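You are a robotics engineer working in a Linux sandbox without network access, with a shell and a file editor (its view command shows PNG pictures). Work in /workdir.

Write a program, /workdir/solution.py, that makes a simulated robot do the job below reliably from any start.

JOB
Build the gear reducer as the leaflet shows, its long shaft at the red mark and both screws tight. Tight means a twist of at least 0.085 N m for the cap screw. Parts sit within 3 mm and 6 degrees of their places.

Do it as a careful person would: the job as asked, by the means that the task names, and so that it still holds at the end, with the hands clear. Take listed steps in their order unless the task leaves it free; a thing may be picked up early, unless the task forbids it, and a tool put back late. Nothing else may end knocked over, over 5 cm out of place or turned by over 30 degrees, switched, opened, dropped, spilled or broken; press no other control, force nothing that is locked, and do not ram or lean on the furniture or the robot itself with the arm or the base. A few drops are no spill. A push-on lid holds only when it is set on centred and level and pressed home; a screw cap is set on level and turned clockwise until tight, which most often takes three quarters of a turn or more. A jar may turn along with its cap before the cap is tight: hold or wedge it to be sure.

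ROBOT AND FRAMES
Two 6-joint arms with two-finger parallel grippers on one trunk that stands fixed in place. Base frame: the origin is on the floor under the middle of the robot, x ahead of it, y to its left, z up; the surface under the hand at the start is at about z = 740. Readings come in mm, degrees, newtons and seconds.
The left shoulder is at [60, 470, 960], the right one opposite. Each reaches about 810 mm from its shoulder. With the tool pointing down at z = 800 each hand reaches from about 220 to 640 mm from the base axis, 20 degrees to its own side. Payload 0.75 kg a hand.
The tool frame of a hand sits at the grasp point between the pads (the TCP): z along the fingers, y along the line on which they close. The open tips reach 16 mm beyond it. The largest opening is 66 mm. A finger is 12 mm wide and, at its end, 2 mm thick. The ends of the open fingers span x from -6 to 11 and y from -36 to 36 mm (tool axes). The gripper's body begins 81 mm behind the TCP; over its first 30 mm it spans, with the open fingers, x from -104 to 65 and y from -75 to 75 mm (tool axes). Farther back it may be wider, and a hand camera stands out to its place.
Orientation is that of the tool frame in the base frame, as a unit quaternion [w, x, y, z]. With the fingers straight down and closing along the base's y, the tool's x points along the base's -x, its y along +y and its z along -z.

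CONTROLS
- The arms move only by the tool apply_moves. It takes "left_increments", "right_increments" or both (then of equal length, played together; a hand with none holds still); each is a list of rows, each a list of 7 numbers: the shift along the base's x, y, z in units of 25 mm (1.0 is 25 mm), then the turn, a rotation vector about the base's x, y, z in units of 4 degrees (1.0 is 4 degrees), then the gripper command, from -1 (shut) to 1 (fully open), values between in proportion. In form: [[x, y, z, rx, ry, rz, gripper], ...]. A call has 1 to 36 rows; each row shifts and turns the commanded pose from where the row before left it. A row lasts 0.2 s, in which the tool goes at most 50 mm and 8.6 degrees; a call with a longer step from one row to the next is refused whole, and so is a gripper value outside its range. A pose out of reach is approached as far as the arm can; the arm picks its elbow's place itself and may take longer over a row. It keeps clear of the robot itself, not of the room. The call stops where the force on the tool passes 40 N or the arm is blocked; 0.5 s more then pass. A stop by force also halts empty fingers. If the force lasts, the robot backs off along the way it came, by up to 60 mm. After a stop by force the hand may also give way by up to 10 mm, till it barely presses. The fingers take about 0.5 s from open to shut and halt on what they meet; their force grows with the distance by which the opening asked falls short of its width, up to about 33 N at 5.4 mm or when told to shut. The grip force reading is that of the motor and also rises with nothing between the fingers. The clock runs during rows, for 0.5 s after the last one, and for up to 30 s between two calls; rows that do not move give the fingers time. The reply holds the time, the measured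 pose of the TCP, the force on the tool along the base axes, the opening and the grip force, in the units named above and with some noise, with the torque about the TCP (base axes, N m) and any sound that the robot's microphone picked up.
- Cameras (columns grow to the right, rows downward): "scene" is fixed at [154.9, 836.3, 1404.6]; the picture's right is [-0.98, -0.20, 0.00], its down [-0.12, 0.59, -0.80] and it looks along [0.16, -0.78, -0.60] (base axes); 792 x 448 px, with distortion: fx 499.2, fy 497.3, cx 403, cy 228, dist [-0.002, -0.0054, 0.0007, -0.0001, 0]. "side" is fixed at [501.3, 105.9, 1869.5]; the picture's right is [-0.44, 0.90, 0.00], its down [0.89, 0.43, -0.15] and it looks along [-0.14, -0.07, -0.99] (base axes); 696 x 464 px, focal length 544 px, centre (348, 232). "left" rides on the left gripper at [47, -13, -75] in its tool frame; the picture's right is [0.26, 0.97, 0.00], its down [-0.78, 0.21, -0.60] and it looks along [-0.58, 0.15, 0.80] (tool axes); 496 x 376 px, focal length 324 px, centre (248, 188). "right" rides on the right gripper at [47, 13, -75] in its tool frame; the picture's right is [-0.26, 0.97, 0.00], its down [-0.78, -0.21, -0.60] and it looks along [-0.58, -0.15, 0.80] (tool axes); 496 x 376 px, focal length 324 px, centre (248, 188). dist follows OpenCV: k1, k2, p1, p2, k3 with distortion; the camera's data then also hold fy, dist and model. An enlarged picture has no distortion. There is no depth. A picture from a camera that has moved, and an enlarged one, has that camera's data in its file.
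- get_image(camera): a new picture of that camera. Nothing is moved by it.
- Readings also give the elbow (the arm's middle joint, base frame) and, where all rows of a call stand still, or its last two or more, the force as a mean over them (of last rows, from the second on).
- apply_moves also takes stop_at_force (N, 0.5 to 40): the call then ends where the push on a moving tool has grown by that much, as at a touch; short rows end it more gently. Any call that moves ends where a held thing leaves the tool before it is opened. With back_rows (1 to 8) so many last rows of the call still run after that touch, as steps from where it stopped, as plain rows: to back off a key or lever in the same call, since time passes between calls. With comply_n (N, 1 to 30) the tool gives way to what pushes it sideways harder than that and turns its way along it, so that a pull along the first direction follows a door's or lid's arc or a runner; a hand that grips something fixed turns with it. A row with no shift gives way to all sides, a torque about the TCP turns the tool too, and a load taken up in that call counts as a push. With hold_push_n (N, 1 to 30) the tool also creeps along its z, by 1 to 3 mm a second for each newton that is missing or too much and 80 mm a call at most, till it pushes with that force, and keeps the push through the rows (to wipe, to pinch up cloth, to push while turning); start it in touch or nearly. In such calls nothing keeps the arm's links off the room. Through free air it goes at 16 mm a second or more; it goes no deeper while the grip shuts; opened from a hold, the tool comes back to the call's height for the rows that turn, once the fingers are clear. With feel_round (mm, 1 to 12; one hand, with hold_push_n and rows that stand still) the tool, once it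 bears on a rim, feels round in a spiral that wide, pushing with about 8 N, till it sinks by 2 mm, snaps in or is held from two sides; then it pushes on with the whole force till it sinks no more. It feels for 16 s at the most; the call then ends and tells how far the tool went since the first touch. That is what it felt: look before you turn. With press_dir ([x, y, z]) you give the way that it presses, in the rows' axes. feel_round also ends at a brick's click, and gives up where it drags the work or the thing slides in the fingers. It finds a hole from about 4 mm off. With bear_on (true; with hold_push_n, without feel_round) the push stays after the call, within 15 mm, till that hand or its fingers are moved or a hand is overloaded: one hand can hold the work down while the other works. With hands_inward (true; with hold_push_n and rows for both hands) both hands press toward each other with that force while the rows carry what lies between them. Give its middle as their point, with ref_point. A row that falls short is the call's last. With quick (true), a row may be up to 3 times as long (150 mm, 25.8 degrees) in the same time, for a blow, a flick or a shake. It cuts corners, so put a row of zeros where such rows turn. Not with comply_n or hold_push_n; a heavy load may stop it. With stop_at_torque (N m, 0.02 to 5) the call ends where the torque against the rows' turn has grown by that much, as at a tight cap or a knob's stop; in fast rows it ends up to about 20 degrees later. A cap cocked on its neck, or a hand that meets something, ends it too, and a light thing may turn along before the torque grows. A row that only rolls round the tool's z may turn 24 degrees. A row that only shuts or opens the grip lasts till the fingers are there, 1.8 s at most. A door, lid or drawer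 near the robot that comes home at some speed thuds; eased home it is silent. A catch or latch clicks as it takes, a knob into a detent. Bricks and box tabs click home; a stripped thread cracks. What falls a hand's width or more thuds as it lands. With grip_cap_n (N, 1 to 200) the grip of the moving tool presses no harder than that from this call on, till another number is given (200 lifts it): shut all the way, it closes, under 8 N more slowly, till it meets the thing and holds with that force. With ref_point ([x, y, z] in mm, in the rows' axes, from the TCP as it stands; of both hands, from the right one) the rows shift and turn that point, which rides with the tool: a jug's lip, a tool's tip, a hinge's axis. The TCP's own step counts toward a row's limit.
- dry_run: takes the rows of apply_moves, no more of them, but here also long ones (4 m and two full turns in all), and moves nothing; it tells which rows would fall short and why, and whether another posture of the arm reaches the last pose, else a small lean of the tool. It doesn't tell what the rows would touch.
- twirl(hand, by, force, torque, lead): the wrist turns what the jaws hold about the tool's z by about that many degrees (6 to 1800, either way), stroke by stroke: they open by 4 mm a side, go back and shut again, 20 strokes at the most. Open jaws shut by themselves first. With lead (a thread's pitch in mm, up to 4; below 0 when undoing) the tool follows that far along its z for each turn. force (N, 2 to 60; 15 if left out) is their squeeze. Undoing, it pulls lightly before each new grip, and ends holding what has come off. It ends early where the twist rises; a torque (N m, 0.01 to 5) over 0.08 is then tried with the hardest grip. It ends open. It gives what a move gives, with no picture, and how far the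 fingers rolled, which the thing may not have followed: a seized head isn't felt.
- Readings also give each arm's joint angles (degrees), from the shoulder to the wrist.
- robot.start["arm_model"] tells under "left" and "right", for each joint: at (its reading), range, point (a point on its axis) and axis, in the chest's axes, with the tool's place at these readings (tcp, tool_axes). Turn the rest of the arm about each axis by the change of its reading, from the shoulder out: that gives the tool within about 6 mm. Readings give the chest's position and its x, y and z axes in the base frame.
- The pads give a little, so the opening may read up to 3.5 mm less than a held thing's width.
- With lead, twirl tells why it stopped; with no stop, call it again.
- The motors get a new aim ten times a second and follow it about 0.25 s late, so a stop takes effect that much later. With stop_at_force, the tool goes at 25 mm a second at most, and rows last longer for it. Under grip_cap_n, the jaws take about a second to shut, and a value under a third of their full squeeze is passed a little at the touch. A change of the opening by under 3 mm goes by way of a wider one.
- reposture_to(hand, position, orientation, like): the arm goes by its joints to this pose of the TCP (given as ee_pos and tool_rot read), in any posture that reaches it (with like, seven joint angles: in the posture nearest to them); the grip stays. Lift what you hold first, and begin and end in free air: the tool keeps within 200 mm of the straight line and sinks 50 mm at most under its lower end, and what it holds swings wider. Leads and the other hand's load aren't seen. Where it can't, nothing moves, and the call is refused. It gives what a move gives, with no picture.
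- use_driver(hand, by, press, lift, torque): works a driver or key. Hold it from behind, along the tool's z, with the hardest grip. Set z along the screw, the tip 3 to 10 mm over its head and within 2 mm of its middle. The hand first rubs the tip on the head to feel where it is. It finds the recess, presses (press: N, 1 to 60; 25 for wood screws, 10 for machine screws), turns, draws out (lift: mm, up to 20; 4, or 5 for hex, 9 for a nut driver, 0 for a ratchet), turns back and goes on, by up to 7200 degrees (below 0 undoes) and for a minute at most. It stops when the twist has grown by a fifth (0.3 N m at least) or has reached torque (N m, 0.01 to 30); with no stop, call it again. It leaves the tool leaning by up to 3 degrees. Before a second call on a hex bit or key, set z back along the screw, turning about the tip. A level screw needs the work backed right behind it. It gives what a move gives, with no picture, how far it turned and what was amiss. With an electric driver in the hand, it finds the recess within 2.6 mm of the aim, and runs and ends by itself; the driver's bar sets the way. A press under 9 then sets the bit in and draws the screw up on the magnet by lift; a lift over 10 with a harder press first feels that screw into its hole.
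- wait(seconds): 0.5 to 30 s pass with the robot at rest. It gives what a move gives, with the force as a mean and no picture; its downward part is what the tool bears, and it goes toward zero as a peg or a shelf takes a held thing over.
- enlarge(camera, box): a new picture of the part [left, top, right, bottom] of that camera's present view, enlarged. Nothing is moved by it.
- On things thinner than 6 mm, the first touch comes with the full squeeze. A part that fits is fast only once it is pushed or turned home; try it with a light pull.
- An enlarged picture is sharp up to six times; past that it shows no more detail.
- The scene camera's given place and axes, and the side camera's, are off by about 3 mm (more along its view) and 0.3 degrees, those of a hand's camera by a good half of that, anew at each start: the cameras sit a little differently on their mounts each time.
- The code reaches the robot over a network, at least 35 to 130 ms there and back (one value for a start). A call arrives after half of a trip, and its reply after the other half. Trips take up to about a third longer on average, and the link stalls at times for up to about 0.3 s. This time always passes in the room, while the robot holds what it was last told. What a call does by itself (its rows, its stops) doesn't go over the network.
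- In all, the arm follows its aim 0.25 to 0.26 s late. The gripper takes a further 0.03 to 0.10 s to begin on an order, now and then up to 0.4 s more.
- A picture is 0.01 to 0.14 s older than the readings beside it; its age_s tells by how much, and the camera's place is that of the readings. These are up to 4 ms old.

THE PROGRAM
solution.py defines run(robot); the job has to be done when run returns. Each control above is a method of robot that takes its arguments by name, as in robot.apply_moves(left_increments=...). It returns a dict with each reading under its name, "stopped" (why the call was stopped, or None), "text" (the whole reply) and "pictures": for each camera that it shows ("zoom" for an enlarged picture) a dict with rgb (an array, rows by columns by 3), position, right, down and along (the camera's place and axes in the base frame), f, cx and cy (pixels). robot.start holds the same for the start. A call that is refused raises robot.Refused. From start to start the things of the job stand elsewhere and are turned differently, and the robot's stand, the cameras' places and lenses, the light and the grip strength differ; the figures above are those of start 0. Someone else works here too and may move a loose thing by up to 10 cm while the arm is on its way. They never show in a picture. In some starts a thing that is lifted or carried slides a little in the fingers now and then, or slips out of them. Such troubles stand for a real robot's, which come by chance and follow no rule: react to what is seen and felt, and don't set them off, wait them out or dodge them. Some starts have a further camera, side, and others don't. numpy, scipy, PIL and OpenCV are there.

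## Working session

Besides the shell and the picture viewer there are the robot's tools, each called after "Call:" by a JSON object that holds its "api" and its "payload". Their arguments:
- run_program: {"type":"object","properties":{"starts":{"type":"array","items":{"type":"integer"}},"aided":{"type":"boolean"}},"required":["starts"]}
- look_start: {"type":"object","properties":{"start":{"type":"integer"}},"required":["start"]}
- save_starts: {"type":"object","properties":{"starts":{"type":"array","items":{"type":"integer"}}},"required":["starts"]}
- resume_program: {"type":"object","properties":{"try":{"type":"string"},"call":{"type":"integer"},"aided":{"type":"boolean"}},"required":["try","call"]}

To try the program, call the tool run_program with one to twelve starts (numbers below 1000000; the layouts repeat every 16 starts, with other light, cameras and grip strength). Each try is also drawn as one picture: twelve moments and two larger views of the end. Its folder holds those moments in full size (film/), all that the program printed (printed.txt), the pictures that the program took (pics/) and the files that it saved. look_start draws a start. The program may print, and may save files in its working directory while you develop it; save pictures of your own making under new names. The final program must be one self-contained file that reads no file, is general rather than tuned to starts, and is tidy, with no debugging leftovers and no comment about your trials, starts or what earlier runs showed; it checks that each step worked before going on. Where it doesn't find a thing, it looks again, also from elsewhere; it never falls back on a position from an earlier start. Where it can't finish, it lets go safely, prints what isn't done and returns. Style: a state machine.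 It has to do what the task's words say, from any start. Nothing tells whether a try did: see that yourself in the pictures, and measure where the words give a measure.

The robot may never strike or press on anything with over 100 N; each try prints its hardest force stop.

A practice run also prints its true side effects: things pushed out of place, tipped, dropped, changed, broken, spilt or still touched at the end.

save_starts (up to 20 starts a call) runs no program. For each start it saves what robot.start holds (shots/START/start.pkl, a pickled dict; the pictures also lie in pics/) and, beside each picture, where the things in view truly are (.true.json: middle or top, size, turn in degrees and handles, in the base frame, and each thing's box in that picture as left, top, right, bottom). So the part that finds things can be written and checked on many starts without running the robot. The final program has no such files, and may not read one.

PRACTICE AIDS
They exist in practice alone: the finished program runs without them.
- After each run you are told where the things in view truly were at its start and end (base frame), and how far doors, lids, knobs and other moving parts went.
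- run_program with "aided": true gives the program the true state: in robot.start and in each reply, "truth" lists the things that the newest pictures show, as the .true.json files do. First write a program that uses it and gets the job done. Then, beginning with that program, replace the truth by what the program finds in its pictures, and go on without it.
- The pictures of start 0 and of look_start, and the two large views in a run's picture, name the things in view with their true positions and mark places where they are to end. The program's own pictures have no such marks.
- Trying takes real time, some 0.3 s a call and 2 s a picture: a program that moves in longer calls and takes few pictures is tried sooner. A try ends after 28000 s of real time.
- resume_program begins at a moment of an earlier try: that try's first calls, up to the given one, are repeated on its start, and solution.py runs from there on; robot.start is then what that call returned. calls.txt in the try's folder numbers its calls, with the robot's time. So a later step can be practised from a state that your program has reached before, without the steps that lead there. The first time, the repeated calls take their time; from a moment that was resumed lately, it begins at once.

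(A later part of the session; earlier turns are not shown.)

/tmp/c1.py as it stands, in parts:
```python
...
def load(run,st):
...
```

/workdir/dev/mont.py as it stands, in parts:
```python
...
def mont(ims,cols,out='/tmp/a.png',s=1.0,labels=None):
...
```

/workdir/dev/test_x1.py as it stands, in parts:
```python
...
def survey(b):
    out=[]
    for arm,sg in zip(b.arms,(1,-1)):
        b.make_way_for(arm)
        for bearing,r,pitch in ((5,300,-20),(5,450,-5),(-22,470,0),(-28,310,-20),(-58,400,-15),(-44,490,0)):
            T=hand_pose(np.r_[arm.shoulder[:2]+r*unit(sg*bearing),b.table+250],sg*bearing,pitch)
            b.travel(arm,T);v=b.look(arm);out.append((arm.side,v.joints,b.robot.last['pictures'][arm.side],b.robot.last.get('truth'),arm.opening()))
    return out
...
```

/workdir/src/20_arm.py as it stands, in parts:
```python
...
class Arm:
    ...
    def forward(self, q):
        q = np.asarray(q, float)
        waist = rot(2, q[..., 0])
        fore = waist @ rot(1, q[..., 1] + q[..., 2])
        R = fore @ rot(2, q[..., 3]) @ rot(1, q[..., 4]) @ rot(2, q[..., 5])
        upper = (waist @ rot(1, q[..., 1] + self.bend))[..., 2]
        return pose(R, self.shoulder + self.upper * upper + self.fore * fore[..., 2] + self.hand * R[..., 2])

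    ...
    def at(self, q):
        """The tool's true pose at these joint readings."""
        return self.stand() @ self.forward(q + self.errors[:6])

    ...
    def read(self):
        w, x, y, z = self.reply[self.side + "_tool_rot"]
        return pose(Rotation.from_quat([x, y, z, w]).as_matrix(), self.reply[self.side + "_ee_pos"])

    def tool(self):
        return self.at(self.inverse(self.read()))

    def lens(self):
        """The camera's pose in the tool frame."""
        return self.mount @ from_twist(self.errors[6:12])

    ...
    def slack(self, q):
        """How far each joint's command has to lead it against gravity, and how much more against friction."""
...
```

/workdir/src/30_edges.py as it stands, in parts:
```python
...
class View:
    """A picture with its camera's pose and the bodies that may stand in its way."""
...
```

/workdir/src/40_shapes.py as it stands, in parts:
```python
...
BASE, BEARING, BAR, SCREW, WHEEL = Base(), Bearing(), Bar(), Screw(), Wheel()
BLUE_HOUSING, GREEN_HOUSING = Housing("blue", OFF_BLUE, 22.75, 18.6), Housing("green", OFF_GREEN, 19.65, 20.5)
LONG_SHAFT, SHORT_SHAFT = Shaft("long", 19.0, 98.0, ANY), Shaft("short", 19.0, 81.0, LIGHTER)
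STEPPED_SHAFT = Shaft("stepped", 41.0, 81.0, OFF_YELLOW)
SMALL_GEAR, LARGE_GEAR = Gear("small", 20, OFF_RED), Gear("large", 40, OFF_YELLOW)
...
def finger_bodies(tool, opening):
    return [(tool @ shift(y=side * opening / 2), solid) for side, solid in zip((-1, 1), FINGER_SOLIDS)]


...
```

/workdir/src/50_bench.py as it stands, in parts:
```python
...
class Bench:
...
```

```bash
cd /workdir; cat dev/test_calib.py dev/test_x1.py dev/stub.py dev/lib.py dev/ov.py dev/mont.py
```

```text
def truth_things(robot,bench):
    names={'ball bearing':BEARING,'long shaft':LONG_SHAFT,'short shaft':SHORT_SHAFT,'stepped shaft':STEPPED_SHAFT,'small gear':SMALL_GEAR,'large gear':LARGE_GEAR,'bridge bar':BAR,'hand wheel':WHEEL}
    T=robot.start['truth'];T=T['things'] if isinstance(T,dict) else T
    for t in T:
        s=Assembly() if t['name']=='reducer base' else names.get(t['name']) or (BLUE_HOUSING if t['size'][2]>21 else GREEN_HOUSING)
        th=Thing(s,upright([*t['centre'][:2],t['foot_top_z'][0]],t['yaw']));bench.things.append(th)
        if t['name']=='reducer base': bench.reducer=th
def spread_out(arm,tools,count):
    q=arm.joints(tools)*[2,2,2,1,1,.6];chosen=[int(np.argmax(tools[:,2,3]))]
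    while len(chosen)<min(count,len(q)):
        chosen.append(int(np.argmax(np.min(norm(q[:,None]-q[chosen],axis=2),axis=1))))
    order=[chosen.pop(0)]
    while chosen:
        k=min(chosen,key=lambda k:norm(q[k]-q[order[-1]]));chosen.remove(k);order.append(k)
    return tools[order]
def calibrate_all(b,count=7):
    for arm in b.arms: b.note_fingers(arm,b.robot.start['pictures'][arm.side]);say('seat',arm.errors[6:12]);b.park(arm)
    for arm in b.arms:
        b.make_way_for(arm)
        tools=b.viewpoints(arm,b.reducer.pose[:3,3]+[0,0,30],(250,320,400),(-10,5,20,35),(-40,-20,0,20,40),(-15,0,15),40)
        tools=tools[tools[:,2,3]>b.table+170]
        for k,T in enumerate(spread_out(arm,tools,count)):
            b.travel(arm,T)
            v=b.look(arm,b.outline(b.reducer,40 if k==0 else 10))
            m=fit(v,BASE,b.reducer.pose,LOOSELY,60 if k==0 else 20,(-6,-3,0,3,6) if k==0 else (0,))
            for _ in range(2): m=fit(v,BASE,m.pose,LOOSELY)
            pass
            if m.quality>.5: b.note_sighting(arm,v,m);b.reducer.pose=b.calibrate()

import os,json,traceback
def tr(b,name):
    T=b.robot.last.get('truth',[]);T=T['things'] if isinstance(T,dict) else T
    return [(t['centre'],t['yaw'],t['tilt']) for t in T if t['name'].split()[-1]==name.split()[-1] and norm(np.array(t['centre'][:2])-b.reducer.pose[:2,3])<100]
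def survey(b):
    out=[]
    for arm,sg in zip(b.arms,(1,-1)):
        b.make_way_for(arm)
        for bearing,r,pitch in ((5,300,-20),(5,450,-5),(-22,470,0),(-28,310,-20),(-58,400,-15),(-44,490,0)):
            T=hand_pose(np.r_[arm.shoulder[:2]+r*unit(sg*bearing),b.table+250],sg*bearing,pitch)
            b.travel(arm,T);v=b.look(arm);out.append((arm.side,v.joints,b.robot.last['pictures'][arm.side],b.robot.last.get('truth'),arm.opening()))
    return out
def find_again(b,arm,thing,turns):
    s=thing.shape;v=b.look(arm,b.outline(thing,14));others=b.bodies([thing])
    m=fit(v,s,thing.pose,STANDING,14,turns,others);m=fit(v,s,m.pose,STANDING,0,(0,),others)
    say('inspect',s.name,m.quality,m.count,to_twist(inv(thing.pose)@m.pose),show(s.name,v,(s,m.pose,others)));return m
def hold(b,arm,thing,heading,pitch):
    s=thing.shape;b.make_way_for(arm);arm.grip=min(s.width+2*GAP,66)
    up=shift(z=s.height-s.pinch+25)
    turns=np.arange(-4,4.1,2) if s.period>100 else s.turns()-s.period/2
    for k in range(2):
        b.travel(arm,up@hand_on(s,thing.pose,heading,pitch));m=find_again(b,arm,thing,turns);old=thing.pose
        thing.pose=upright([*m.pose[:2,3],old[2,3]],yaw_of(m.pose))
        if s.period<100: heading+=yaw_of(old)-yaw_of(thing.pose)
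        if norm(m.pose[:2,3]-old[:2,3])<6: break
    G=hand_on(s,thing.pose,heading,pitch)
    arm.settle(shift(z=s.height-s.pinch+8)@G,2.5);arm.line(G,10);arm.settle(G,1.2);e2=to_twist(inv(G)@arm.tool())
    arm.set_grip(0)
    say('grasp',e2[3:],'open',arm.opening())
    if arm.opening()<3: raise Setback('empty')
    H=inv(arm.tool())@thing.pose;H[1,3]-=carry(H,[[0,0,s.pinch]])[0,1]
    arm.load,arm.in_hand=thing,H;b.things.remove(thing)
    r=arm.line(shift(z=12)@arm.tool(),4);r=r or arm.line(shift(z=22 if s is not SCREW else 30)@arm.tool(),10)
    if r: say('lifted',r)
def sight_held(b,arm,v=None):
    s=arm.load.shape
    v=v or b.look(arm,b.outline(Thing(s,arm.tool()@arm.in_hand),6))
    m=fit(v,s,v.tool@arm.in_hand,(3,3,3,2,2,1.5),3,pivot=s.pinch);m=fit(v,s,m.pose,(3,3,3,2,2,1.5),0,pivot=s.pinch)
    H=inv(v.tool)@m.pose;say('held',m.quality,m.count,to_twist(inv(arm.in_hand)@H),show('held',v,(s,m.pose,())))
    if m.quality>.4: arm.in_hand=H
def sight(b,arm,step):
    s=arm.load.shape;R=b.reducer;A=R.shape;sight_held(b,arm)
    v=b.look(arm,b.outline(Thing(s,R.pose@step.place@shift(z=step.entry*(s is SCREW))),45));others=Thing(s,v.tool@arm.in_hand).bodies()
    n=fit(v,A,R.pose,(.3,.3,1,3,3,1),4,others=others)
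    say('base',n.quality,n.count,to_twist(inv(R.pose)@n.pose),show('align',v,(A,n.pose,others)))
    if n.quality>.4 and n.count>35: R.pose=upright([*n.pose[:2,3],R.pose[2,3]],yaw_of(n.pose))
    if s is SCREW:
        t=[t for t in A.things if t.shape is BAR][0];pt=inv(t.pose)@step.place@shift(z=step.entry)
        k=fit(v,BAR,R.pose@t.pose,(.3,.3,.5,2,2,.7),3,others=others)
        d=(inv(R.pose)@k.pose@pt)[:3,3]-(step.place@shift(z=step.entry))[:3,3];say('hole',k.quality,k.count,d,show('target',v,(BAR,k.pose,others)))
        if k.quality>.5: return d*[1,1,0]
    return np.zeros(3)
def aim(arm,P,want):
    turn=yaw_of(inv(P)@want@inv(arm.in_hand));return P@spin(180*np.round(turn/180) if arm.load.shape.period==180 else turn)
def let_go(b,arm,rise):
    s=arm.load.shape;T=arm.tool()@arm.in_hand;arm.set_grip(s.width+2*RELEASE_GAP);arm.load=None
    arm.line(shift(z=8)@arm.tool(),4);arm.grip=min(66,s.width+2*GAP);arm.line(shift(z=rise)@arm.tool(),10);return T
def put(b,arm,step,heading,pitch,trials=0):
    s=step.shape;R=b.reducer;want=hand_on(s,R.pose@step.place,heading,pitch)
    b.travel(arm,shift(z=step.entry+22)@aim(arm,R.pose@step.place,want)@inv(arm.in_hand));off=sight(b,arm,step)
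    P=aim(arm,R.pose@step.place,want);rng=np.random.default_rng(b.n)
    for k in range(trials):
        e=rng.normal(0,1,3)*[.8,.8,.3];f=Fitting(b,arm,step,P@upright([*e[:2],0],e[2]));t0=b.robot.t;cure=('tilt','feel')[k%2]
        say(' trial',cure,e);getattr(f,cure)(step.entry,0);h=f.height()
        if h<step.entry-1: f.move(shift(z=max(step.play-6,-2.5)),3)
        say('RESULT',s.name.split()[-1],cure,pitch,'in' if f.height()<step.play else 'OUT',h,Fitting(b,arm,step,P).where(),b.robot.t-t0)
        arm.line(shift(z=step.entry+4)@arm.tool(),3,free=False);arm.line(shift(z=step.entry+22)@P@inv(arm.in_hand),8)
        if k%3==2 or k==trials-1: sight(b,arm,step);P=aim(arm,R.pose@step.place,want)
    f=Fitting(b,arm,step,P)
    if s is SCREW:
        f.P=pose(p=R.pose[:3,:3]@off)@P
        for k in range(4):
            if f.height()>step.entry-2.2: f.feel(step.entry,k)
        f.P=P
    try: f.run()
    except Setback as e: say('FAILED',e)
    if s is SCREW: f.move(shift(z=2),2);say('  sunk',f.where(),arm.force())
    T=let_go(b,arm,min(step.entry,25)+17)
    t=Thing(s,R.pose@upright(step.place[:3,3],yaw_of(inv(R.pose)@T)));v=b.look(arm,b.outline(t,30));others=b.bodies()
    m=fit(v,s,t.pose@shift(z=4.5*(s is SCREW)),(1,1,5,1,1,5),2,others=others);n=fit(v,R.shape,R.pose,(.3,.3,1,3,3,1),2,others=t.bodies())
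    say('check',m.quality,m.count,to_twist(inv(n.pose@step.place)@m.pose),n.quality,n.count,show('check',v,(s,m.pose,others),(R.shape,n.pose,t.bodies())),tr(b,s.name))
    t.pose=inv(R.pose)@t.pose;R.shape.things.append(t)
    arm.line(shift(z=max(step.entry-20,5))@arm.tool(),15)
def stand(b,arm,spot,pitch,gap):
    t=arm.load;s=t.shape;P=upright([*spot,b.table]);want=hand_on(s,P,b.bearing_of(arm,spot),pitch)
    b.travel(arm,shift(z=25)@want);sight_held(b,arm);P=aim(arm,P,want);G=P@inv(arm.in_hand)
    arm.line(shift(z=6)@G,7);arm.settle(shift(z=3)@G,.8);arm.line(shift(z=gap)@G,1.5);w=to_twist(inv(P)@arm.tool()@arm.in_hand)
    T=let_go(b,arm,s.height-s.pinch+17);t.pose=upright([*T[:2,3],b.table],yaw_of(T));b.things.append(t)
    say('STOOD',s.name,pitch,gap,w);m=find_again(b,arm,t,(0,));return m.quality>.5
def tighten(b,arm,step,quick):
    R=b.reducer;head=(R.pose@step.place@shift(z=SCREW.shank+3+4.5))[:3,3];top=lambda:head+box_points(-14,14,-14,14,-14,14,28)
    b.make_way_for(arm);arm.grip=19;own=[t for t in R.shape.things if t.shape is SCREW and norm(t.pose[:2,3]-step.place[:2,3])<5];R.shape.things.remove(own[0])
    best=[]
    for p in (0,10,20,30,40):
        h=b.bearing_of(arm,head);T=hand_pose(head,h,p)
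        if arm.ease(T)>0: lo,hi=free_turns(b,arm,T,head,120,hand_points(20,False));best.append((hi-lo-p,p,h+lo,h+hi))
    _,pitch,lo,hi=max(best);say('range',best)
    b.travel(arm,hand_pose(head+[0,0,15],hi,pitch));arm.line(hand_pose(head+[0,0,3],hi,pitch),7)
    bar=[t for t in R.shape.things if t.shape is BAR][0]
    def see(tag):
        v=b.look(arm,top());oth=Thing(BAR,R.pose@bar.pose).bodies();g=upright(head-[0,0,SCREW.shank+3])
        m=max((fit(v,SCREW,g@shift(z=dz),(.3,.3,1,1.5,1.5,3),2,others=oth,pivot=SCREW.shank) for dz in(-2,0,2)),key=lambda m:m.quality);p=carry(m.pose,[[0,0,SCREW.shank+3]])[0]
        say('   seen',m.quality,m.count,p[:2]-head[:2],'level',p[2]-b.table,show(tag,v,(SCREW,m.pose,oth)))
        if m.quality>.5: head[:]=p;head[2]=max(head[2],b.table+105)
    see('free');total=0;k=0;opt=dict(quick=True) if quick else {};turn=15 if quick else 8
    while total<2600 and k<14:
        arm.settle(hand_pose(head+[0,0,.7],hi,pitch),1.2);at=lambda h:(arm.tool()@inv(hand_pose(np.zeros(3),h,pitch)))[:3,3]-head;w=at(hi);arm.set_grip(0);w2=at(hi)
        hs=np.linspace(hi,lo,14)[1:];dz=(hi-hs)/360
        r=arm.follow(arm.joints(hand_pose(np.c_[0*hs+head[0],0*hs+head[1],np.maximum(head[2]-dz+.3,b.table+105.5)],hs,pitch)),45,turn,free=False,**opt);total+=hi-lo
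        say('stroke',k,total,b.robot.t,w,w2,at(lo),arm.opening(),arm.force(),arm.reply[arm.side+'_moment'],wrap(yaw_of(arm.tool()@pose(DOWN))-lo),r or '',arm.reply['text'].split('chest axes')[-1][55:200].strip())
        arm.set_grip(19);hs=np.linspace(lo,hi,14)[1:];arm.follow(arm.joints(hand_pose(head+[0,0,1.5],hs,pitch)),45,turn,**opt)
        see('stroke %d'%k);k+=1
    arm.line(shift(z=30)@arm.tool(),8);R.shape.things+=own
def best_leg(b,step,arms=None):
    s=step.shape;best=[]
    for arm in arms or b.arms:
        putting=grip_costs(b,arm,s,b.reducer.pose@step.place,step.entry+20,hand_points(s.width+2*RELEASE_GAP,False))
        for t in b.things:
            if t.shape is s:
                leg=Leg(arm,s,grip_costs(b,arm,s,t.pose,40,hand_points(s.width+2*GAP),[t]),putting,s.period!=180);best.append((leg.cost,leg,t))
    return min(best,key=lambda x:x[0])
def do(b,step,trials=0):
    c,leg,t=best_leg(b,step);say('=====',step.shape.name,leg.arm.side,c,leg.pitch,leg.take,leg.put,b.robot.calls,b.robot.t)
    if c==np.inf: return
    hold(b,leg.arm,t,leg.take,leg.pitch);put(b,leg.arm,step,leg.put,leg.pitch,trials)
def grab(b,arm,t,pitch):
    c=grip_costs(b,arm,t.shape,t.pose,40,hand_points(t.shape.width+2*GAP),[t])[list(PITCHES).index(pitch)];hold(b,arm,t,HEADINGS[c.argmin()],pitch)
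def run(robot):
    n=int(os.getcwd().split('start')[-1])
    robot=Counted(robot);b=Bench(robot);truth_things(robot,b);T0=b.reducer.pose.copy();b.n=n
    if n%16==0: b.things+=[Thing(SCREW,upright([522,-157,749])),Thing(SCREW,upright([534,-189,749])),Thing(Fixture('driver',20,[cylinder(5,0,60),cylinder(18,60,130)]),upright([551,-238,740])),Thing(Fixture('block',70,[block(-65,65,-29,29,0,30)]),upright([536,-198,740],-70))]
    calibrate_all(b,6)
    for t in b.things:
        if t is not b.reducer: t.pose=b.reducer.pose@inv(T0)@t.pose
    if n<80:
        views=survey(b);pickle.dump(dict(views=views,errors=[a.errors for a in b.arms],table=b.table,base=b.reducer.pose,things=[(t.shape.name,t.pose) for t in b.things],mounts=[a.mount for a in b.arms]),open('survey.pkl','wb'))
    S=leaflet();L,Rt=b.arms
    try:
        if n%16:
            costs=[best_leg(b,S[k])[0]+best_leg(b,S[k+3])[0] for k in range(3)];say('costs',costs);k=int(np.argmin(costs))
            do(b,S[k],8);do(b,S[k+3],6)
        elif n in(64,80):
            for k in (0,3,6,13,15): do(b,S[k])
            tighten(b,Rt,S[15],n==80);do(b,S[16])
        else:
            t=[t for t in b.things if t.shape is SCREW][0]
            for pitch,gap in [(0,.5),(20,0),(30,-1),(10,1.5),(35,.5),(0,-2)][::1 if n==96 else -1]:
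                grab(b,Rt,t,pitch)
                if not stand(b,Rt,np.array([365,-175.]),pitch,gap): break
            for s,pitch,gap in ((LONG_SHAFT,0,.5),(LONG_SHAFT,25,0),(STEPPED_SHAFT,15,-1),(SHORT_SHAFT,30,1.5)):
                t=[t for t in b.things if t.shape is s][0];grab(b,L,t,pitch)
                stand(b,L,np.array({LONG_SHAFT:(440,520),STEPPED_SHAFT:(400,620),SHORT_SHAFT:(330,510)}[s]),pitch,gap)
    except Exception: traceback.print_exc()
    finally: pickle.dump(dict(moves=MOVES,presses=PRESSES),open('log.pkl','wb'))
    for a in b.arms: b.park(a)
"""kinematic stub: catches crashes only"""
import sys,pickle,os,json,numpy as np
sys.path.insert(0,'/workdir');n=int(sys.argv[1]);os.makedirs(f'/tmp/x_start{n}',exist_ok=True);os.chdir(f'/tmp/x_start{n}')
import solution as S
from scipy.spatial.transform import Rotation as Ro
s0=pickle.load(open(f'/workdir/shots/{n%32}/start.pkl','rb'));s0['truth']=json.load(open(f'/workdir/shots/0/pics/000_side.true.json'))
class R:
    start=s0;Refused=ValueError
    def __init__(s): s.A={k:S.Arm(s,k) for k in('left','right')};s.T={k:a.read() for k,a in s.A.items()};s.o=dict(left=66,right=66);s.t=0
    def rep(s,**k):
        r=dict(s0);r['t']=s.t
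        for a,T in s.T.items():
            x,y,z,w=Ro.from_matrix(T[:3,:3]).as_quat();r[a+'_tool_rot']=[w,x,y,z];r[a+'_ee_pos']=T[:3,3].tolist();r[a+'_opening']=s.o[a]
        r.update(k);return r
    def apply_moves(s,**k):
        for a,arm in s.A.items():
            for row in k.get(a+'_increments',[]):
                row=np.array(row);assert np.linalg.norm(row[:3])<=2 and np.linalg.norm(row[3:6])<=2.15*(3 if k.get('quick') else 1) and abs(row[6])<=1,row
                C=arm.command;arm.command=S.pose(Ro.from_rotvec(row[3:6]*4,degrees=True).as_matrix()@C[:3,:3],C[:3,3]+25*row[:3]);s.o[a]=max(33*(row[6]+1),8);s.t+=.2
                q=arm.inverse(arm.command);q0=arm.inverse(s.T[a]);sag,f=arm.slack(q0);sag,f=arm.slack(q-sag);s.T[a]=arm.forward(np.clip(q0,q-sag-f,q-sag+f))
        s.t+=.6;return s.rep()
    def twirl(s,**k): return s.rep()
    def get_image(s,camera):
        r=s.enlarge(camera,0);r['pictures'][camera]=r['pictures']['zoom'];return r
    def enlarge(s,camera,box):
        if camera=='scene': return s.rep()
        C=s.T[camera]@s.A[camera].mount;p=dict(s0['pictures'][camera]);p.update(position=C[:3,3],right=C[:3,0],down=C[:3,1],along=C[:3,2]);return s.rep(pictures={'zoom':p})
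S.fit=lambda v,m,g,*a,**k:S.Match(g,.9,99,np.eye(6))
S.show=lambda *a:''
S.run(R())
import sys,pickle,glob,json,time; sys.path.insert(0,'/workdir/dev')
for f in sorted(glob.glob('/workdir/src/*.py')): exec(compile(open(f).read(),f,'exec'))
from mont import mont
np.set_printoptions(suppress=True,precision=2,linewidth=170)
def overlay(v,model,T,others=(),s=1.0,im=None,gamma=.8):
    if im is None: im=cv2.resize((255*(v.rgb/255)**gamma).astype(np.uint8),None,fx=s,fy=s,interpolation=cv2.INTER_CUBIC)
    E=visible_edges(v,model,T,list(others))
    if len(E)==0: return im
    L=inv(v.T)@T;scale=v.focal/carry(L,E[:,:3])[:,2].mean();noise=np.hypot(.45,.1*scale)
    f,n,c=v.search(L,E,max(2,.4*model.grain*scale));U=v.project(carry(L,E[:,:3]));good=(abs(((f-U)*n).sum(1))<2*noise)&(c>5)
    for u,g in zip((U+.5)*s-.5,good): cv2.circle(im,tuple(np.round(u*8).astype(int)),9,(0,255,255) if g else (255,0,255),-1,cv2.LINE_AA,3)
    return im
def run_pics(folder):
    out=[]
    for f in sorted(glob.glob(f'/workdir/runs/{folder}/pics/*.png')):
        d=json.load(open(f[:-4]+'.json'));d['rgb']=cv2.imread(f)[:,:,::-1].copy();d['file']=f;out.append(d)
    return out
def shapefit(V,Ts,make,p,fixed=(),reaches=(3,2,2),tilt=10):
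    keys=[k for k in p if k not in fixed];x=np.r_[[p[k] for k in keys],np.zeros(6*len(V))];p0=x[:len(keys)].copy();T00=list(Ts)
    for reach in reaches:
        M=[]
        for v,T in zip(V,Ts):
            eye=inv(T)[:3,3];E,bodies=make(p,eye);m,n,c=v.search(T,E,reach);W=v.T@T
            M.append((m,n,unhidden(E[:,:3],eye,bodies,-.45)&unhidden(carry(W,E[:,:3]),v.T[:3,3],v.screens,1)&(c>8)&v.inside(m),eye))
        def f(x):
            q={**p,**dict(zip(keys,x))};o=[(x[:len(keys)]-p0)*.3]
            for i,(v,T,(m,n,ok,eye)) in enumerate(zip(V,T00,M)):
                y=x[len(keys)+6*i:][:6];E=make(q,eye)[0]
                o+=[((v.project(carry(T@from_twist(y),E[ok,:3]))-m[ok])*n[ok]).sum(1),y/[tilt,tilt,10,10,10,10]]
            return np.concatenate(o)
        from scipy.sparse import lil_matrix
        N=[M[i][2].sum()+6 for i in range(len(V))];S=lil_matrix((len(keys)+sum(N),len(x)));S[:,:len(keys)]=1;r0=len(keys)
        for i,n in enumerate(N): S[r0:r0+n,len(keys)+6*i:len(keys)+6*i+6]=1;r0+=n
        from scipy.optimize._numdiff import approx_derivative,group_columns
        g=group_columns(S)
        r=least_squares(f,x,lambda x:approx_derivative(f,x,method='2-point',sparsity=(S,g)).toarray(),loss='cauchy',f_scale=reach/5,max_nfev=6);x=r.x
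        p={**p,**dict(zip(keys,x))};Ts=[T@from_twist(x[len(keys)+6*i:][:6]) for i,T in enumerate(T00)]
    print({k:round(float(x),2) for k,x in p.items()},'med',np.median(abs(r.fun)).round(2))
    return p,Ts
def scatter(X,Y,C,title,w=320,h=240,big=None):
    im=np.full((h,w,3),255,np.uint8);x0,x1,y0,y1=min(X),max(X)+1e-6,min(Y),max(Y)+1e-6
    px=lambda x,y:(int(30+(x-x0)/(x1-x0)*(w-40)),int(h-20-(y-y0)/(y1-y0)*(h-45)))
    st=[s for s in(.05,.1,.2,.5,1,2,5,10,20,50,100) if (y1-y0)/s<9][0]
    for y in np.arange(np.ceil(y0/st),y1/st)*st: cv2.line(im,px(x0,y),px(x1,y),(215,215,215));cv2.putText(im,'%g'%round(y,2),(0,px(x0,y)[1]+4),0,.33,(0,0,0))
    for k,(x,y,c) in enumerate(zip(X,Y,C)): cv2.circle(im,px(x,y),4 if big is not None and big[k] else 2,{1:(220,0,0),-1:(0,0,220),0:(130,130,130)}[int(c)],1 if big is not None and big[k] else -1)
    cv2.putText(im,f'{title} x {x0:.2f}..{x1:.2f}',(30,14),0,.45,(0,0,0));return im
import sys,cv2,glob;sys.path.insert(0,'/workdir/dev')
from mont import mont
run=glob.glob('/workdir/runs/'+sys.argv[1].replace(':','*_start'))[0];idx=list(eval(sys.argv[2]))
ims=[cv2.imread(f'{run}/o{i:03d}.jpg') for i in idx];ims=[i[:,:,::-1] for i in ims if i is not None]
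mont(ims,int(sys.argv[3]) if len(sys.argv)>3 else 3,'/tmp/a.png',float(sys.argv[4]) if len(sys.argv)>4 else 1.0)
import sys,pickle,cv2,numpy as np
def mont(ims,cols,out='/tmp/a.png',s=1.0,labels=None):
    H=max(i.shape[0] for i in ims);W=max(i.shape[1] for i in ims)
    rows=(len(ims)+cols-1)//cols
    m=np.zeros((rows*H,cols*W,3),np.uint8)
    for k,i in enumerate(ims):
        i=i.copy()
        if labels: cv2.putText(i,str(labels[k]),(4,18),0,0.6,(0,255,255),2)
        m[k//cols*H:k//cols*H+i.shape[0],k%cols*W:k%cols*W+i.shape[1]]=i
    if s!=1: m=cv2.resize(m,None,fx=s,fy=s,interpolation=cv2.INTER_AREA if s<1 else cv2.INTER_CUBIC)
    cv2.imwrite(out,m[:,:,::-1])
if __name__=='__main__':
    L=pickle.load(open(sys.argv[1],'rb')); idx=list(eval(sys.argv[2]))
    mont([L[i]['pic']['rgb'] for i in idx],int(sys.argv[3]),sys.argv[5] if len(sys.argv)>5 else '/tmp/a.png',float(sys.argv[4]),idx)
```

```bash
cd /workdir; cat > /tmp/sv.py <<'E'
exec(open('/workdir/dev/lib.py').read())
n=sys.argv[1]
d=pickle.load(open(f'/workdir/runs/018_start{n}/survey.pkl','rb'))
mont([v[2]['rgb'][::-1,::-1] for v in d['views']],4,'/tmp/a.png',float(sys.argv[2]),list(range(12)))
E
python3 /tmp/sv.py 65 1.0; cp /tmp/a.png /tmp/b.png; python3 /tmp/sv.py 68 1.0
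```

```text
(no output)
```

View /tmp/b.png

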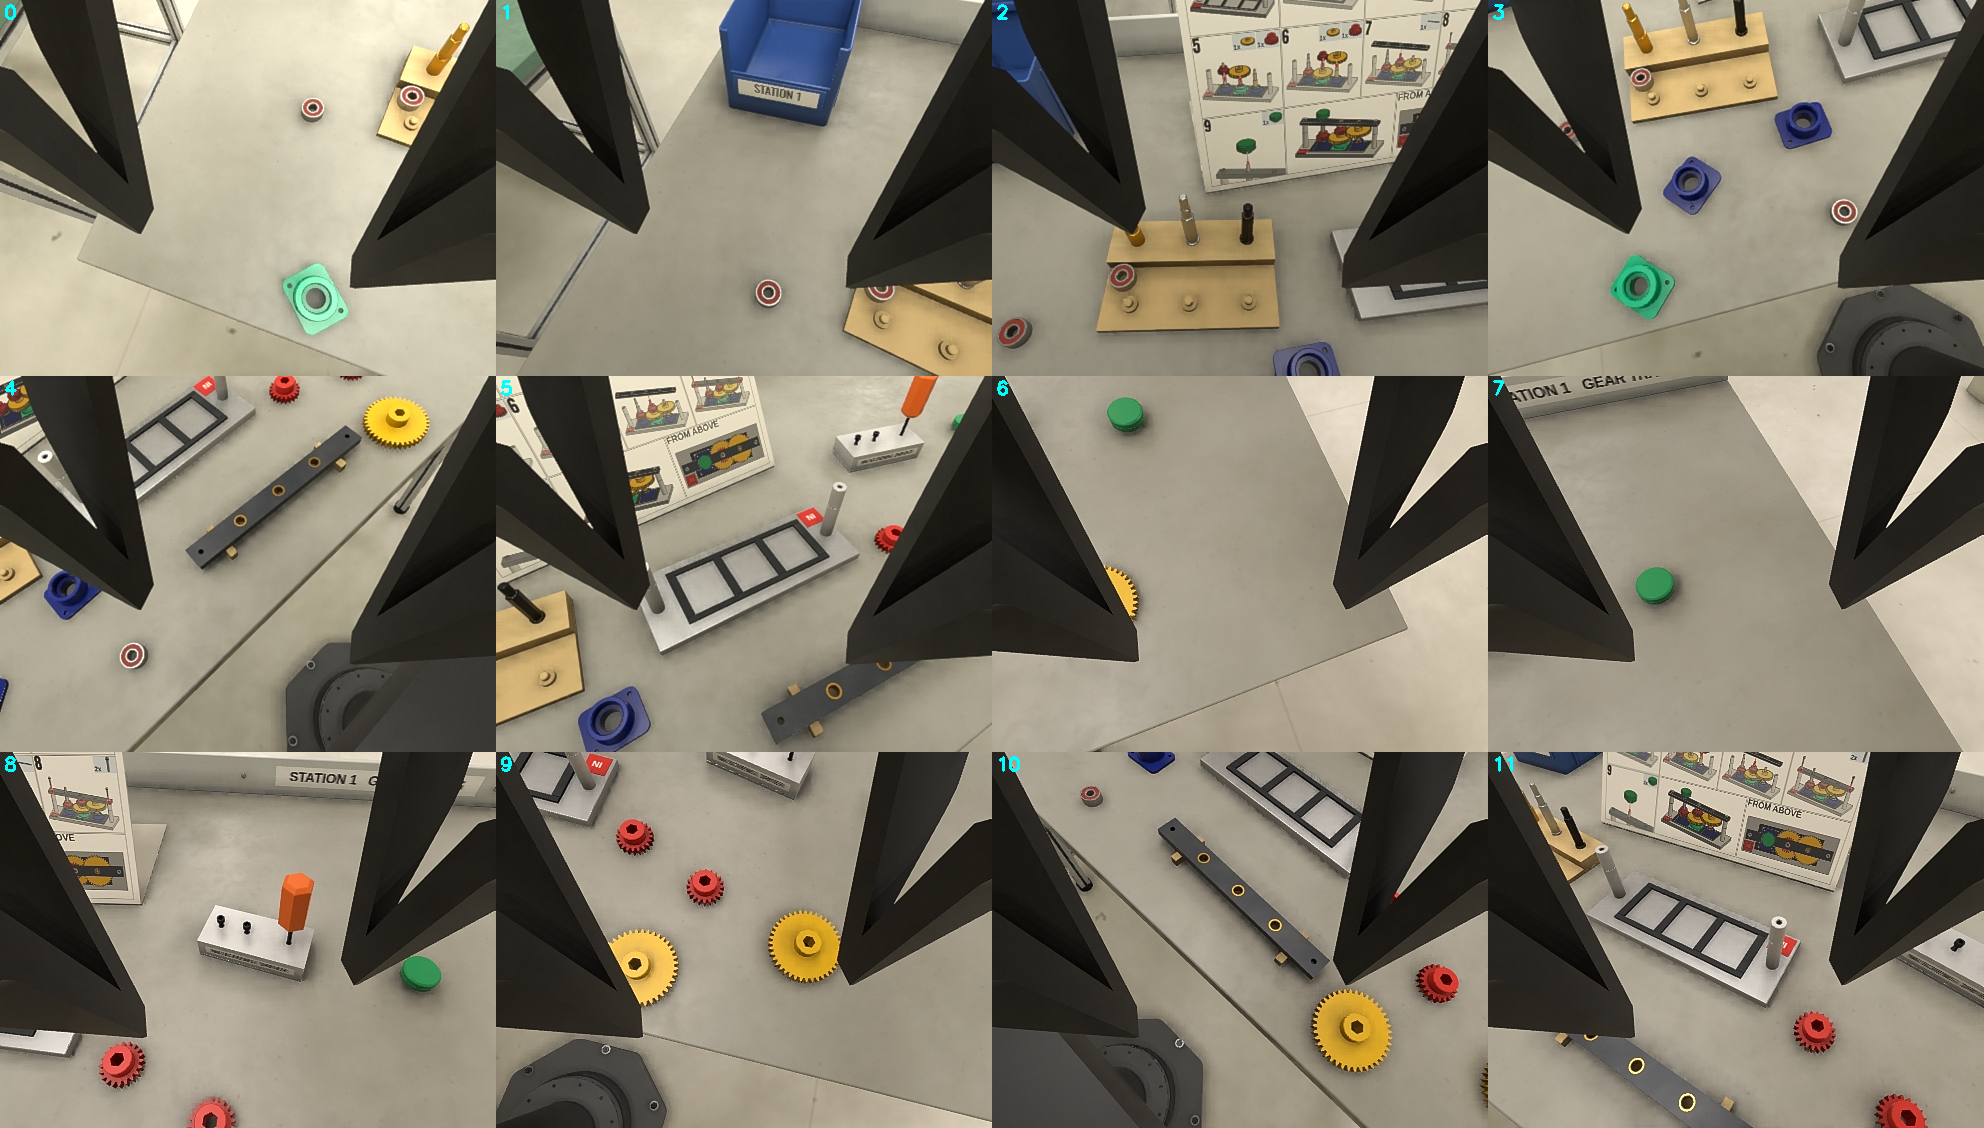

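View /tmp/a.png

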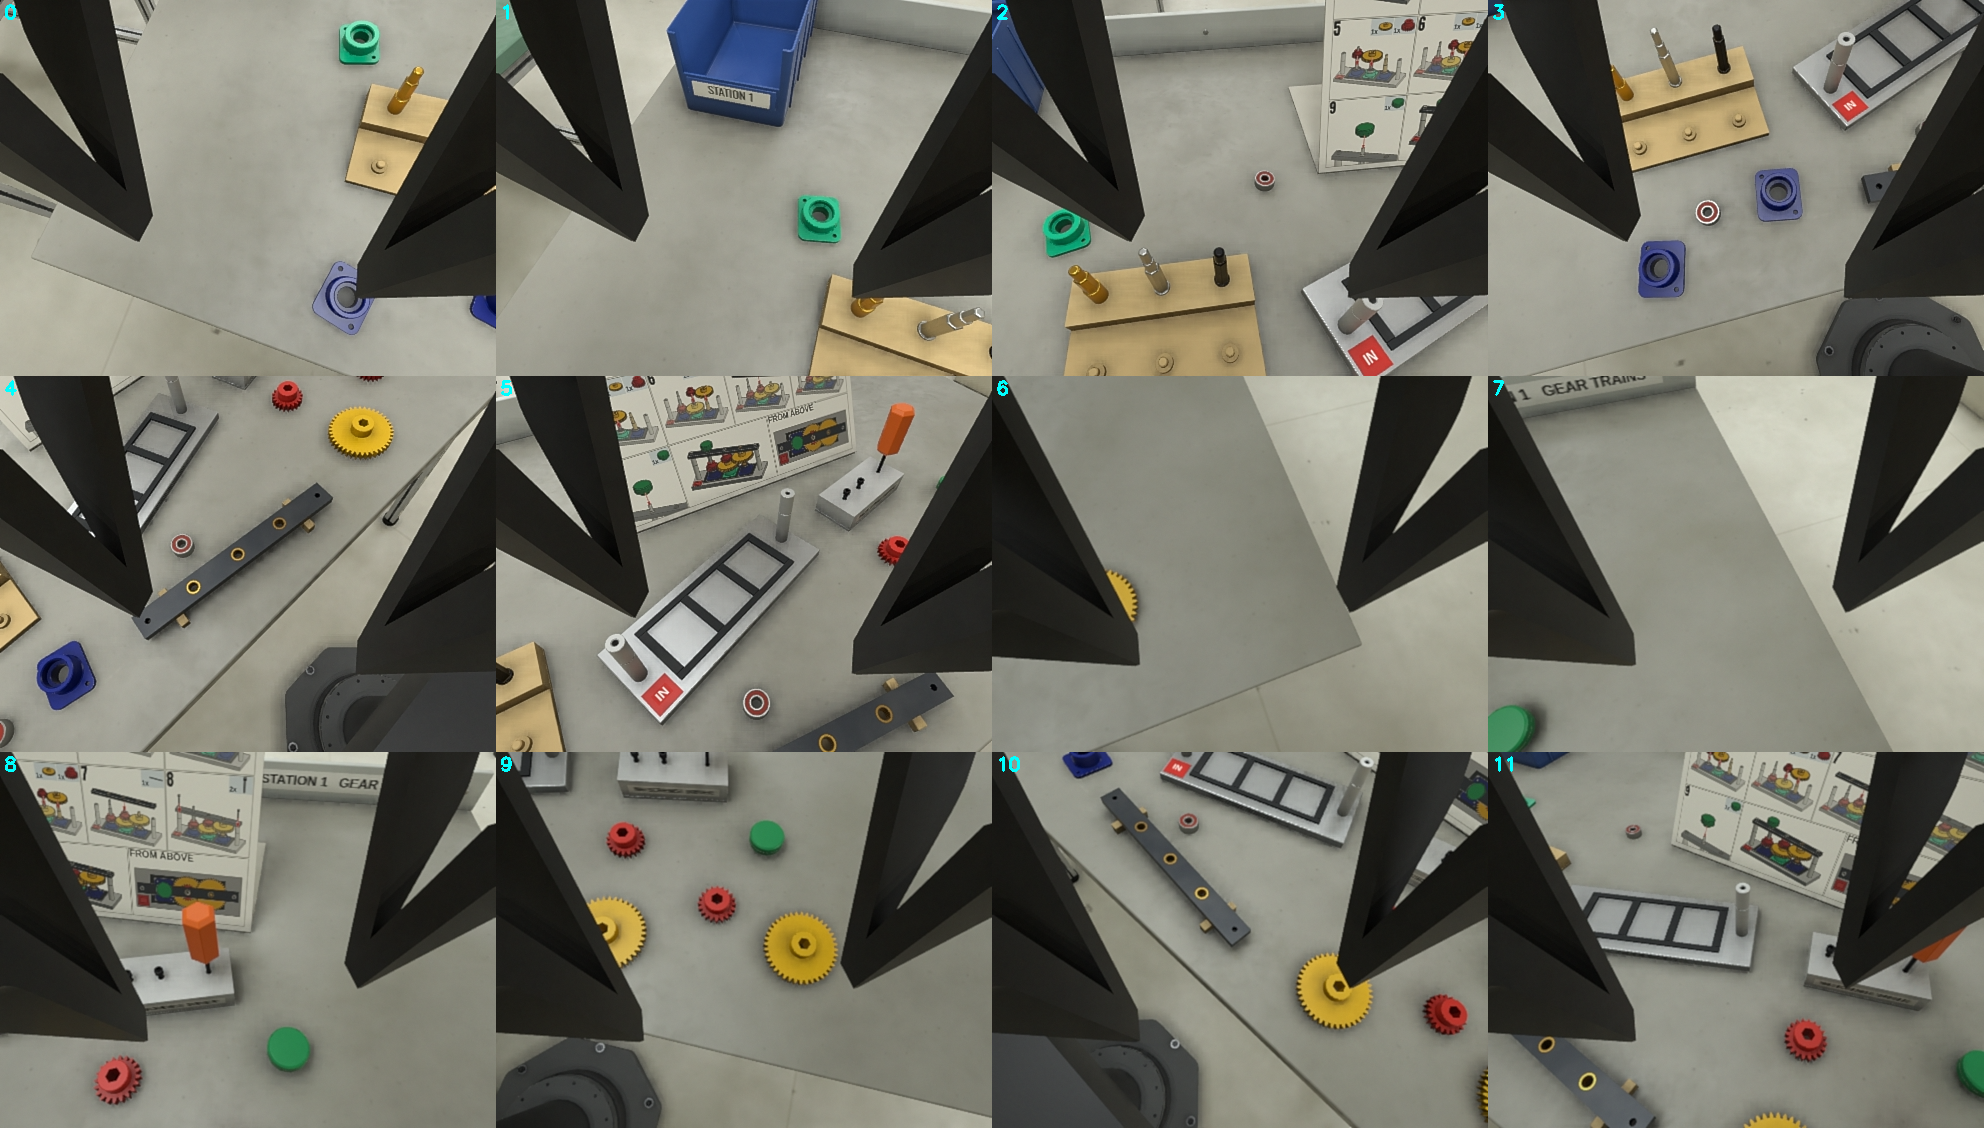

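```bash
cd /workdir; grep -n -i "left the tool" -r runs/*/printed.txt runs/*/calls.txt | cut -c1-260 | head; grep -n -i -B6 -A3 "left the tool" runs/017_start48/printed.txt | cut -c1-220 | head -30; ls runs/018_start64; head -3 runs/018_start64/calls.txt | cut -c1-300
```

```text
runs/017_start48/printed.txt:114:travel left [405.11  39.79 815.96] (0.0, -889.8) stopped in row 9 (left hand): the held thing left the tool; the commanded pose is now the measured one
108-  home [-0.11 -0.17 -0.    0.79 -0.93  4.8 ] [-7.7  8.  13.7]
109-check 0.66 71 [  0.02   0.27 129.34   0.1   -0.13   0.05] 0.61 107 [o13] [([400.0, 107.0, 774.0], 38.0, 0)]
110-===== bearing left 0.6 0.0 120.0 40.0 247 439.1
111-inspect bearing 0.84 91 [ 0.05  0.01 -0.    0.88 -2.05  0.74] [o14]
112-grasp [-1.08  0.05  0.05] [-0.01 -0.14  0.13 -1.08  0.05  0.05] open 24.8 [-0.01 -0.11  0.   -0.42 -0.03 -0.02]
113-lifted 24.8 [-0.5  0.8 -3.2] None
114:travel left [405.11  39.79 815.96] (0.0, -889.8) stopped in row 9 (left hand): the held thing left the tool; the commanded pose is now the measured one
115-Traceback (most recent call last):
116-  File "solution.py", line 1204, in run
117-    try: do2(b,step,('roll','lift')[n%2])
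calls.txt
film
film.png
log.pkl
o001.jpg
o002.jpg
o003.jpg
o004.jpg
o005.jpg
o006.jpg
o007.jpg
o008.jpg
o009.jpg
o010.jpg
o011.jpg
o012.jpg
o013.jpg
o014.jpg
o015.jpg
o016.jpg
o017.jpg
o018.jpg
o019.jpg
o020.jpg
o021.jpg
o022.jpg
o023.jpg
o024.jpg
o025.jpg
o026.jpg
o027.jpg
o028.jpg
o029.jpg
o030.jpg
o031.jpg
o032.jpg
o033.jpg
o034.jpg
o035.jpg
o036.jpg
o037.jpg
pics
printed.txt
solution.py
survey.pkl
1 3.8 s apply_moves
2 7.4 s apply_moves
3 11.5 s apply_moves
```

```bash
cd /workdir; cat > dev/sv.py <<'E'
exec(open('/workdir/dev/lib.py').read())
class FakeRobot:
    def __init__(s,n): s.start=pickle.load(open(f'/workdir/shots/{n%16}/start.pkl','rb'))
def load_survey(n,calibrated=True):
    d=pickle.load(open(f'/workdir/runs/018_start{n}/survey.pkl','rb'));b=Bench(FakeRobot(n));V=[]
    for a,e,m in zip(b.arms,d['errors'],d['mounts']): a.errors,a.mount=(e if calibrated else e*np.r_[[0]*6,[1]*6,[0]*6]),m
    for side,q,pic,truth,opening in d['views']:
        a=b.arms[side=='right'];tool=a.at(q);v=View(pic,tool@a.lens(),finger_bodies(tool,opening));v.tool,v.joints,v.arm=tool,q,a;V.append(v)
    b.table=d['table'] if calibrated else 740.
    return b,V,d
SURVEYS=(64,65,66,67,68,69,71,73,75)
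E
cat > /tmp/c.py <<'E'
exec(open('/workdir/dev/sv.py').read())
S={s.name:s for s in(BEARING,BAR,WHEEL,BLUE_HOUSING,GREEN_HOUSING,LONG_SHAFT,SHORT_SHAFT,STEPPED_SHAFT,SMALL_GEAR,LARGE_GEAR)}
out={}
tiles=[]
for n in SURVEYS:
    b,V,d=load_survey(n)
    row=[]
    for v in V[2],V[8]: row.append(v.rgb[::-1,::-1])
    tiles+=row
    print(n,[np.median(v.rgb[150:,150:350].reshape(-1,3),0) for v in (V[1],V[7])],[(nm,T[2,3].round()) for nm,T in d['things'] if nm=='bearing'])
mont(tiles,6,'/tmp/a.png',.66)
E
python3 /tmp/c.py
```

```text
64 [array([102., 105., 129.]), array([161., 153., 144.])] [('bearing', np.float64(740.0)), ('bearing', np.float64(740.0)), ('bearing', np.float64(740.0))]
65 [array([162., 156., 138.]), array([158., 150., 133.])] [('bearing', np.float64(739.0)), ('bearing', np.float64(739.0)), ('bearing', np.float64(747.0))]
66 [array([ 81., 105., 146.]), array([127., 126., 116.])] [('bearing', np.float64(739.0)), ('bearing', np.float64(739.0)), ('bearing', np.float64(739.0))]
67 [array([138., 137., 135.]), array([167., 151., 138.])] [('bearing', np.float64(739.0)), ('bearing', np.float64(739.0)), ('bearing', np.float64(739.0))]
68 [array([150., 151., 142.]), array([148., 149., 136.])] [('bearing', np.float64(740.0)), ('bearing', np.float64(740.0)), ('bearing', np.float64(740.0))]
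69 [array([187., 187., 176.]), array([179., 169., 148.])] [('bearing', np.float64(740.0)), ('bearing', np.float64(740.0)), ('bearing', np.float64(740.0))]
71 [array([167., 165., 150.]), array([135., 136., 118.])] [('bearing', np.float64(739.0)), ('bearing', np.float64(739.0)), ('bearing', np.float64(739.0))]
73 [array([182., 166., 147.]), array([148., 143., 131.])] [('bearing', np.float64(740.0)), ('bearing', np.float64(740.0)), ('bearing', np.float64(740.0))]
75 [array([175., 170., 153.]), array([131., 126., 115.])] [('bearing', np.float64(740.0)), ('bearing', np.float64(740.0)), ('bearing', np.float64(740.0))]
```

View /tmp/a.png

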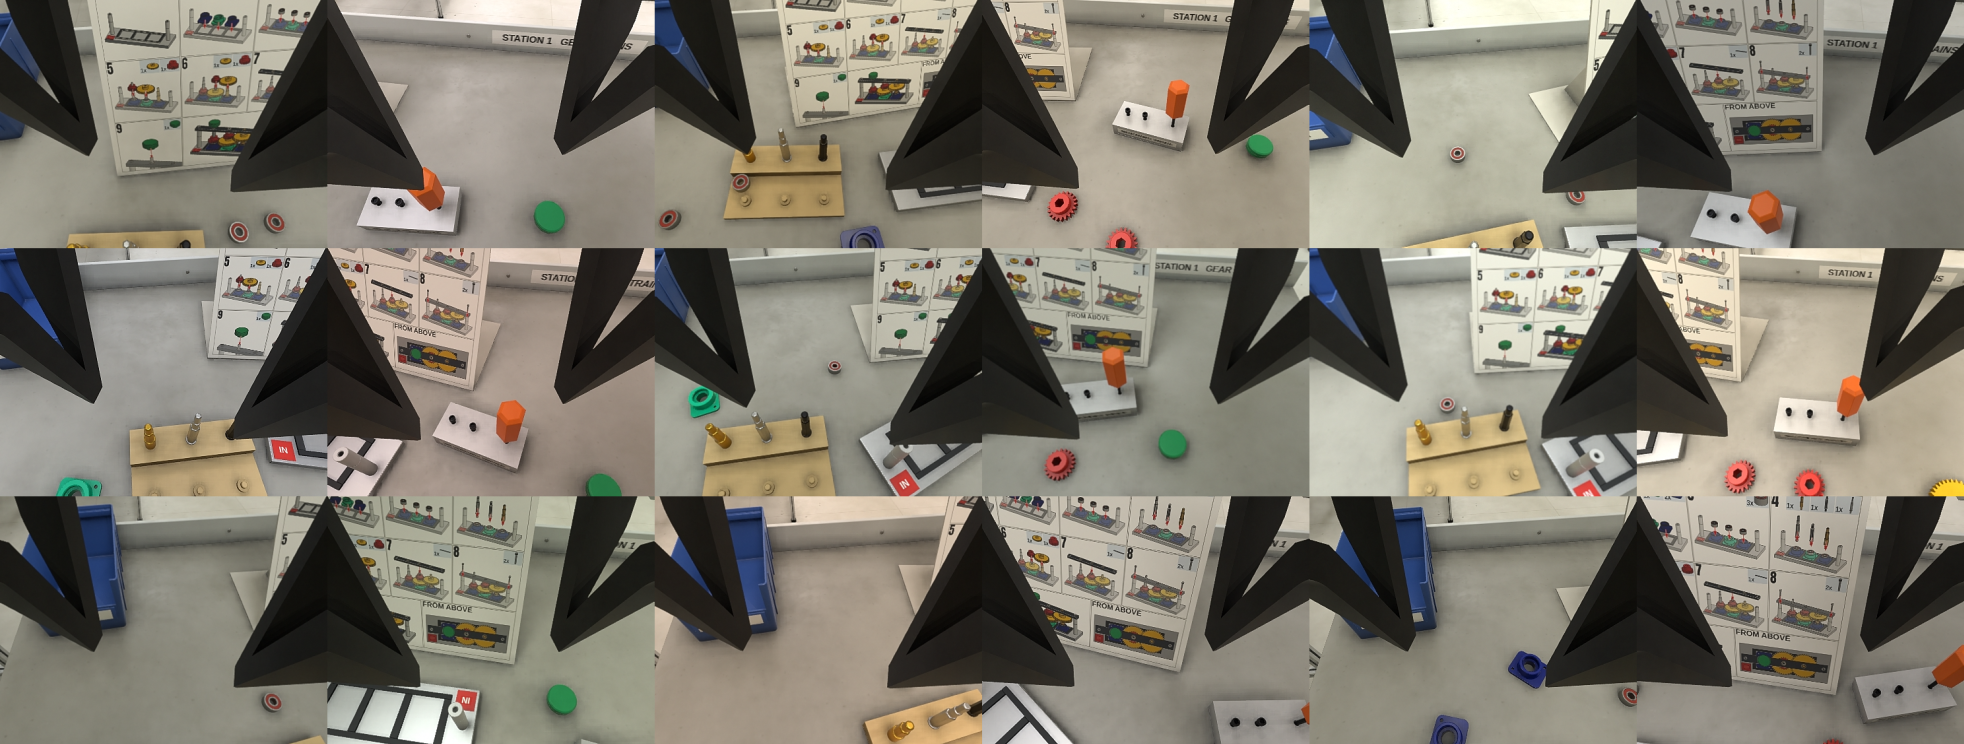

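```bash
cd /workdir; cat > /tmp/c.py <<'E'
exec(open('/workdir/dev/sv.py').read())
b=Bench(FakeRobot(0));A={a.side:a for a in b.arms}
for n in (65,66,67,68,69,71,73,75):
    d=pickle.load(open(f'runs/018_start{n}/log.pkl','rb'));M=d['moves']
    txt=[l for l in open(f'runs/018_start{n}/printed.txt') if 'felt' in l]
    for (side,k,tracked,read,cmd,opt),l in zip(d['presses'],txt):
        if k>=len(M): continue
        a=A[side];m=M[k];st='sank' in l[:120]
        # lag at end of the next two moves, in mm
        lag=lambda m:(a.forward(m[3])[:3,3]-a.forward(m[4]+a.slack(m[4])[0])[:3,3])
        if not st or n==65: print(n,st,'tracked-read',(tracked-read)[:3,3].round(1),'guess-read',(cmd-read)[:3,3].round(1),'next',lag(m).round(1),lag(M[k+1]).round(1) if k+1<len(M) else '', l.split(']')[1][:150].strip() if not st else '')
E
python3 /tmp/c.py
```

```text
65 False tracked-read [ 4.8 -5.5 10. ] guess-read [ 4.5 -4.5 18. ] next [ -2.9   1.  -10.8] [ 0.9 -0.5 14.8] None 1.0
65 True tracked-read [ 3.7 -0.9  5.8] guess-read [ 4.5 -4.4 18.4] next [ 2.3 -1.3  5. ] [ 1.4 -1.6 14. ] 
65 False tracked-read [14.9 14.5  1.9] guess-read [ 4.3 -4.5 18.4] next [ 6.4 -0.9 17.6] [17.7  6.2 31. ] None 1.0
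65 True tracked-read [ 3.1 -3.   5.6] guess-read [ 4.5 -4.5 18.1] next [ -0.9   0.8 -12.2] [ 1.5 -1.8 13.2] 
65 False tracked-read [-0.7  0.9  7.1] guess-read [ 4.6 -3.7 18.8] next [ 5.4 -1.9 24.5] [ 6.5  0.9 25.9] None 1.0
67 False tracked-read [ 2.6 -4.5  4.2] guess-read [ 4.  -3.8 18.6] next [ 6.5 -4.4 24.7] [ 5.3 -1.2  9.8] None 1.0
67 False tracked-read [ 6.3 -6.2  8.6] guess-read [ 4.1 -3.9 18.5] next [  1.    0.3 -14.7] [ 9.9 -1.2 20.5] None 1.0
69 False tracked-read [ 5.8 -4.5  9.6] guess-read [ 5.  -3.9 16.4] next [-1.2  0.7 -9.1] [ 3.1 -2.1 18.7] None 1.0
69 False tracked-read [2.7 0.3 1.8] guess-read [ 4.9 -3.9 16.4] next [ 6.5 -5.  18.9] [13.2 -6.7 27.9] None .0001, 1.0
69 False tracked-read [-0.9 -3.2  5.4] guess-read [ 4.9 -3.9 16.5] next [ -7.7  -1.9 -11.7] [ 6.2 -3.7 18.6] None .0001, 1.0
73 False tracked-read [2.2 3.5 4.8] guess-read [ 4.7  4.2 15.4] next [-0.4 -0.6 -8.4] [ 3.8  2.3 18.1] None .0002, 1.0
73 False tracked-read [-9.7  1.   1.1] guess-read [ 4.7  4.1 16.2] next [ 4.6  4.1 18.4] [ 2.8  4.9 23.8] None 1.0
73 False tracked-read [3.4 3.8 3.9] guess-read [ 4.6  4.3 15.6] next [-0.4 -0.1 -8.5] [ 3.7  2.6 18.3] None .0001, 1.0
73 False tracked-read [-0.3 -2.   7.1] guess-read [ 4.8  4.2 15.6] next [-1.3 -3.6  5.8] [ 3.   2.2 17.8] None 1.0
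75 False tracked-read [ 1.9  3.4 10. ] guess-read [ 3.8 -5.  19.8] next [-0.7  4.1  3.6] [ 1.9 -3.8 20.6] None .0001, 1.0
75 False tracked-read [-2.6  2.5  8.7] guess-read [ 3.8 -5.  19.8] next [ 8.1 -4.  20.8] [10.2 -3.4 28.2] None 1.0
```

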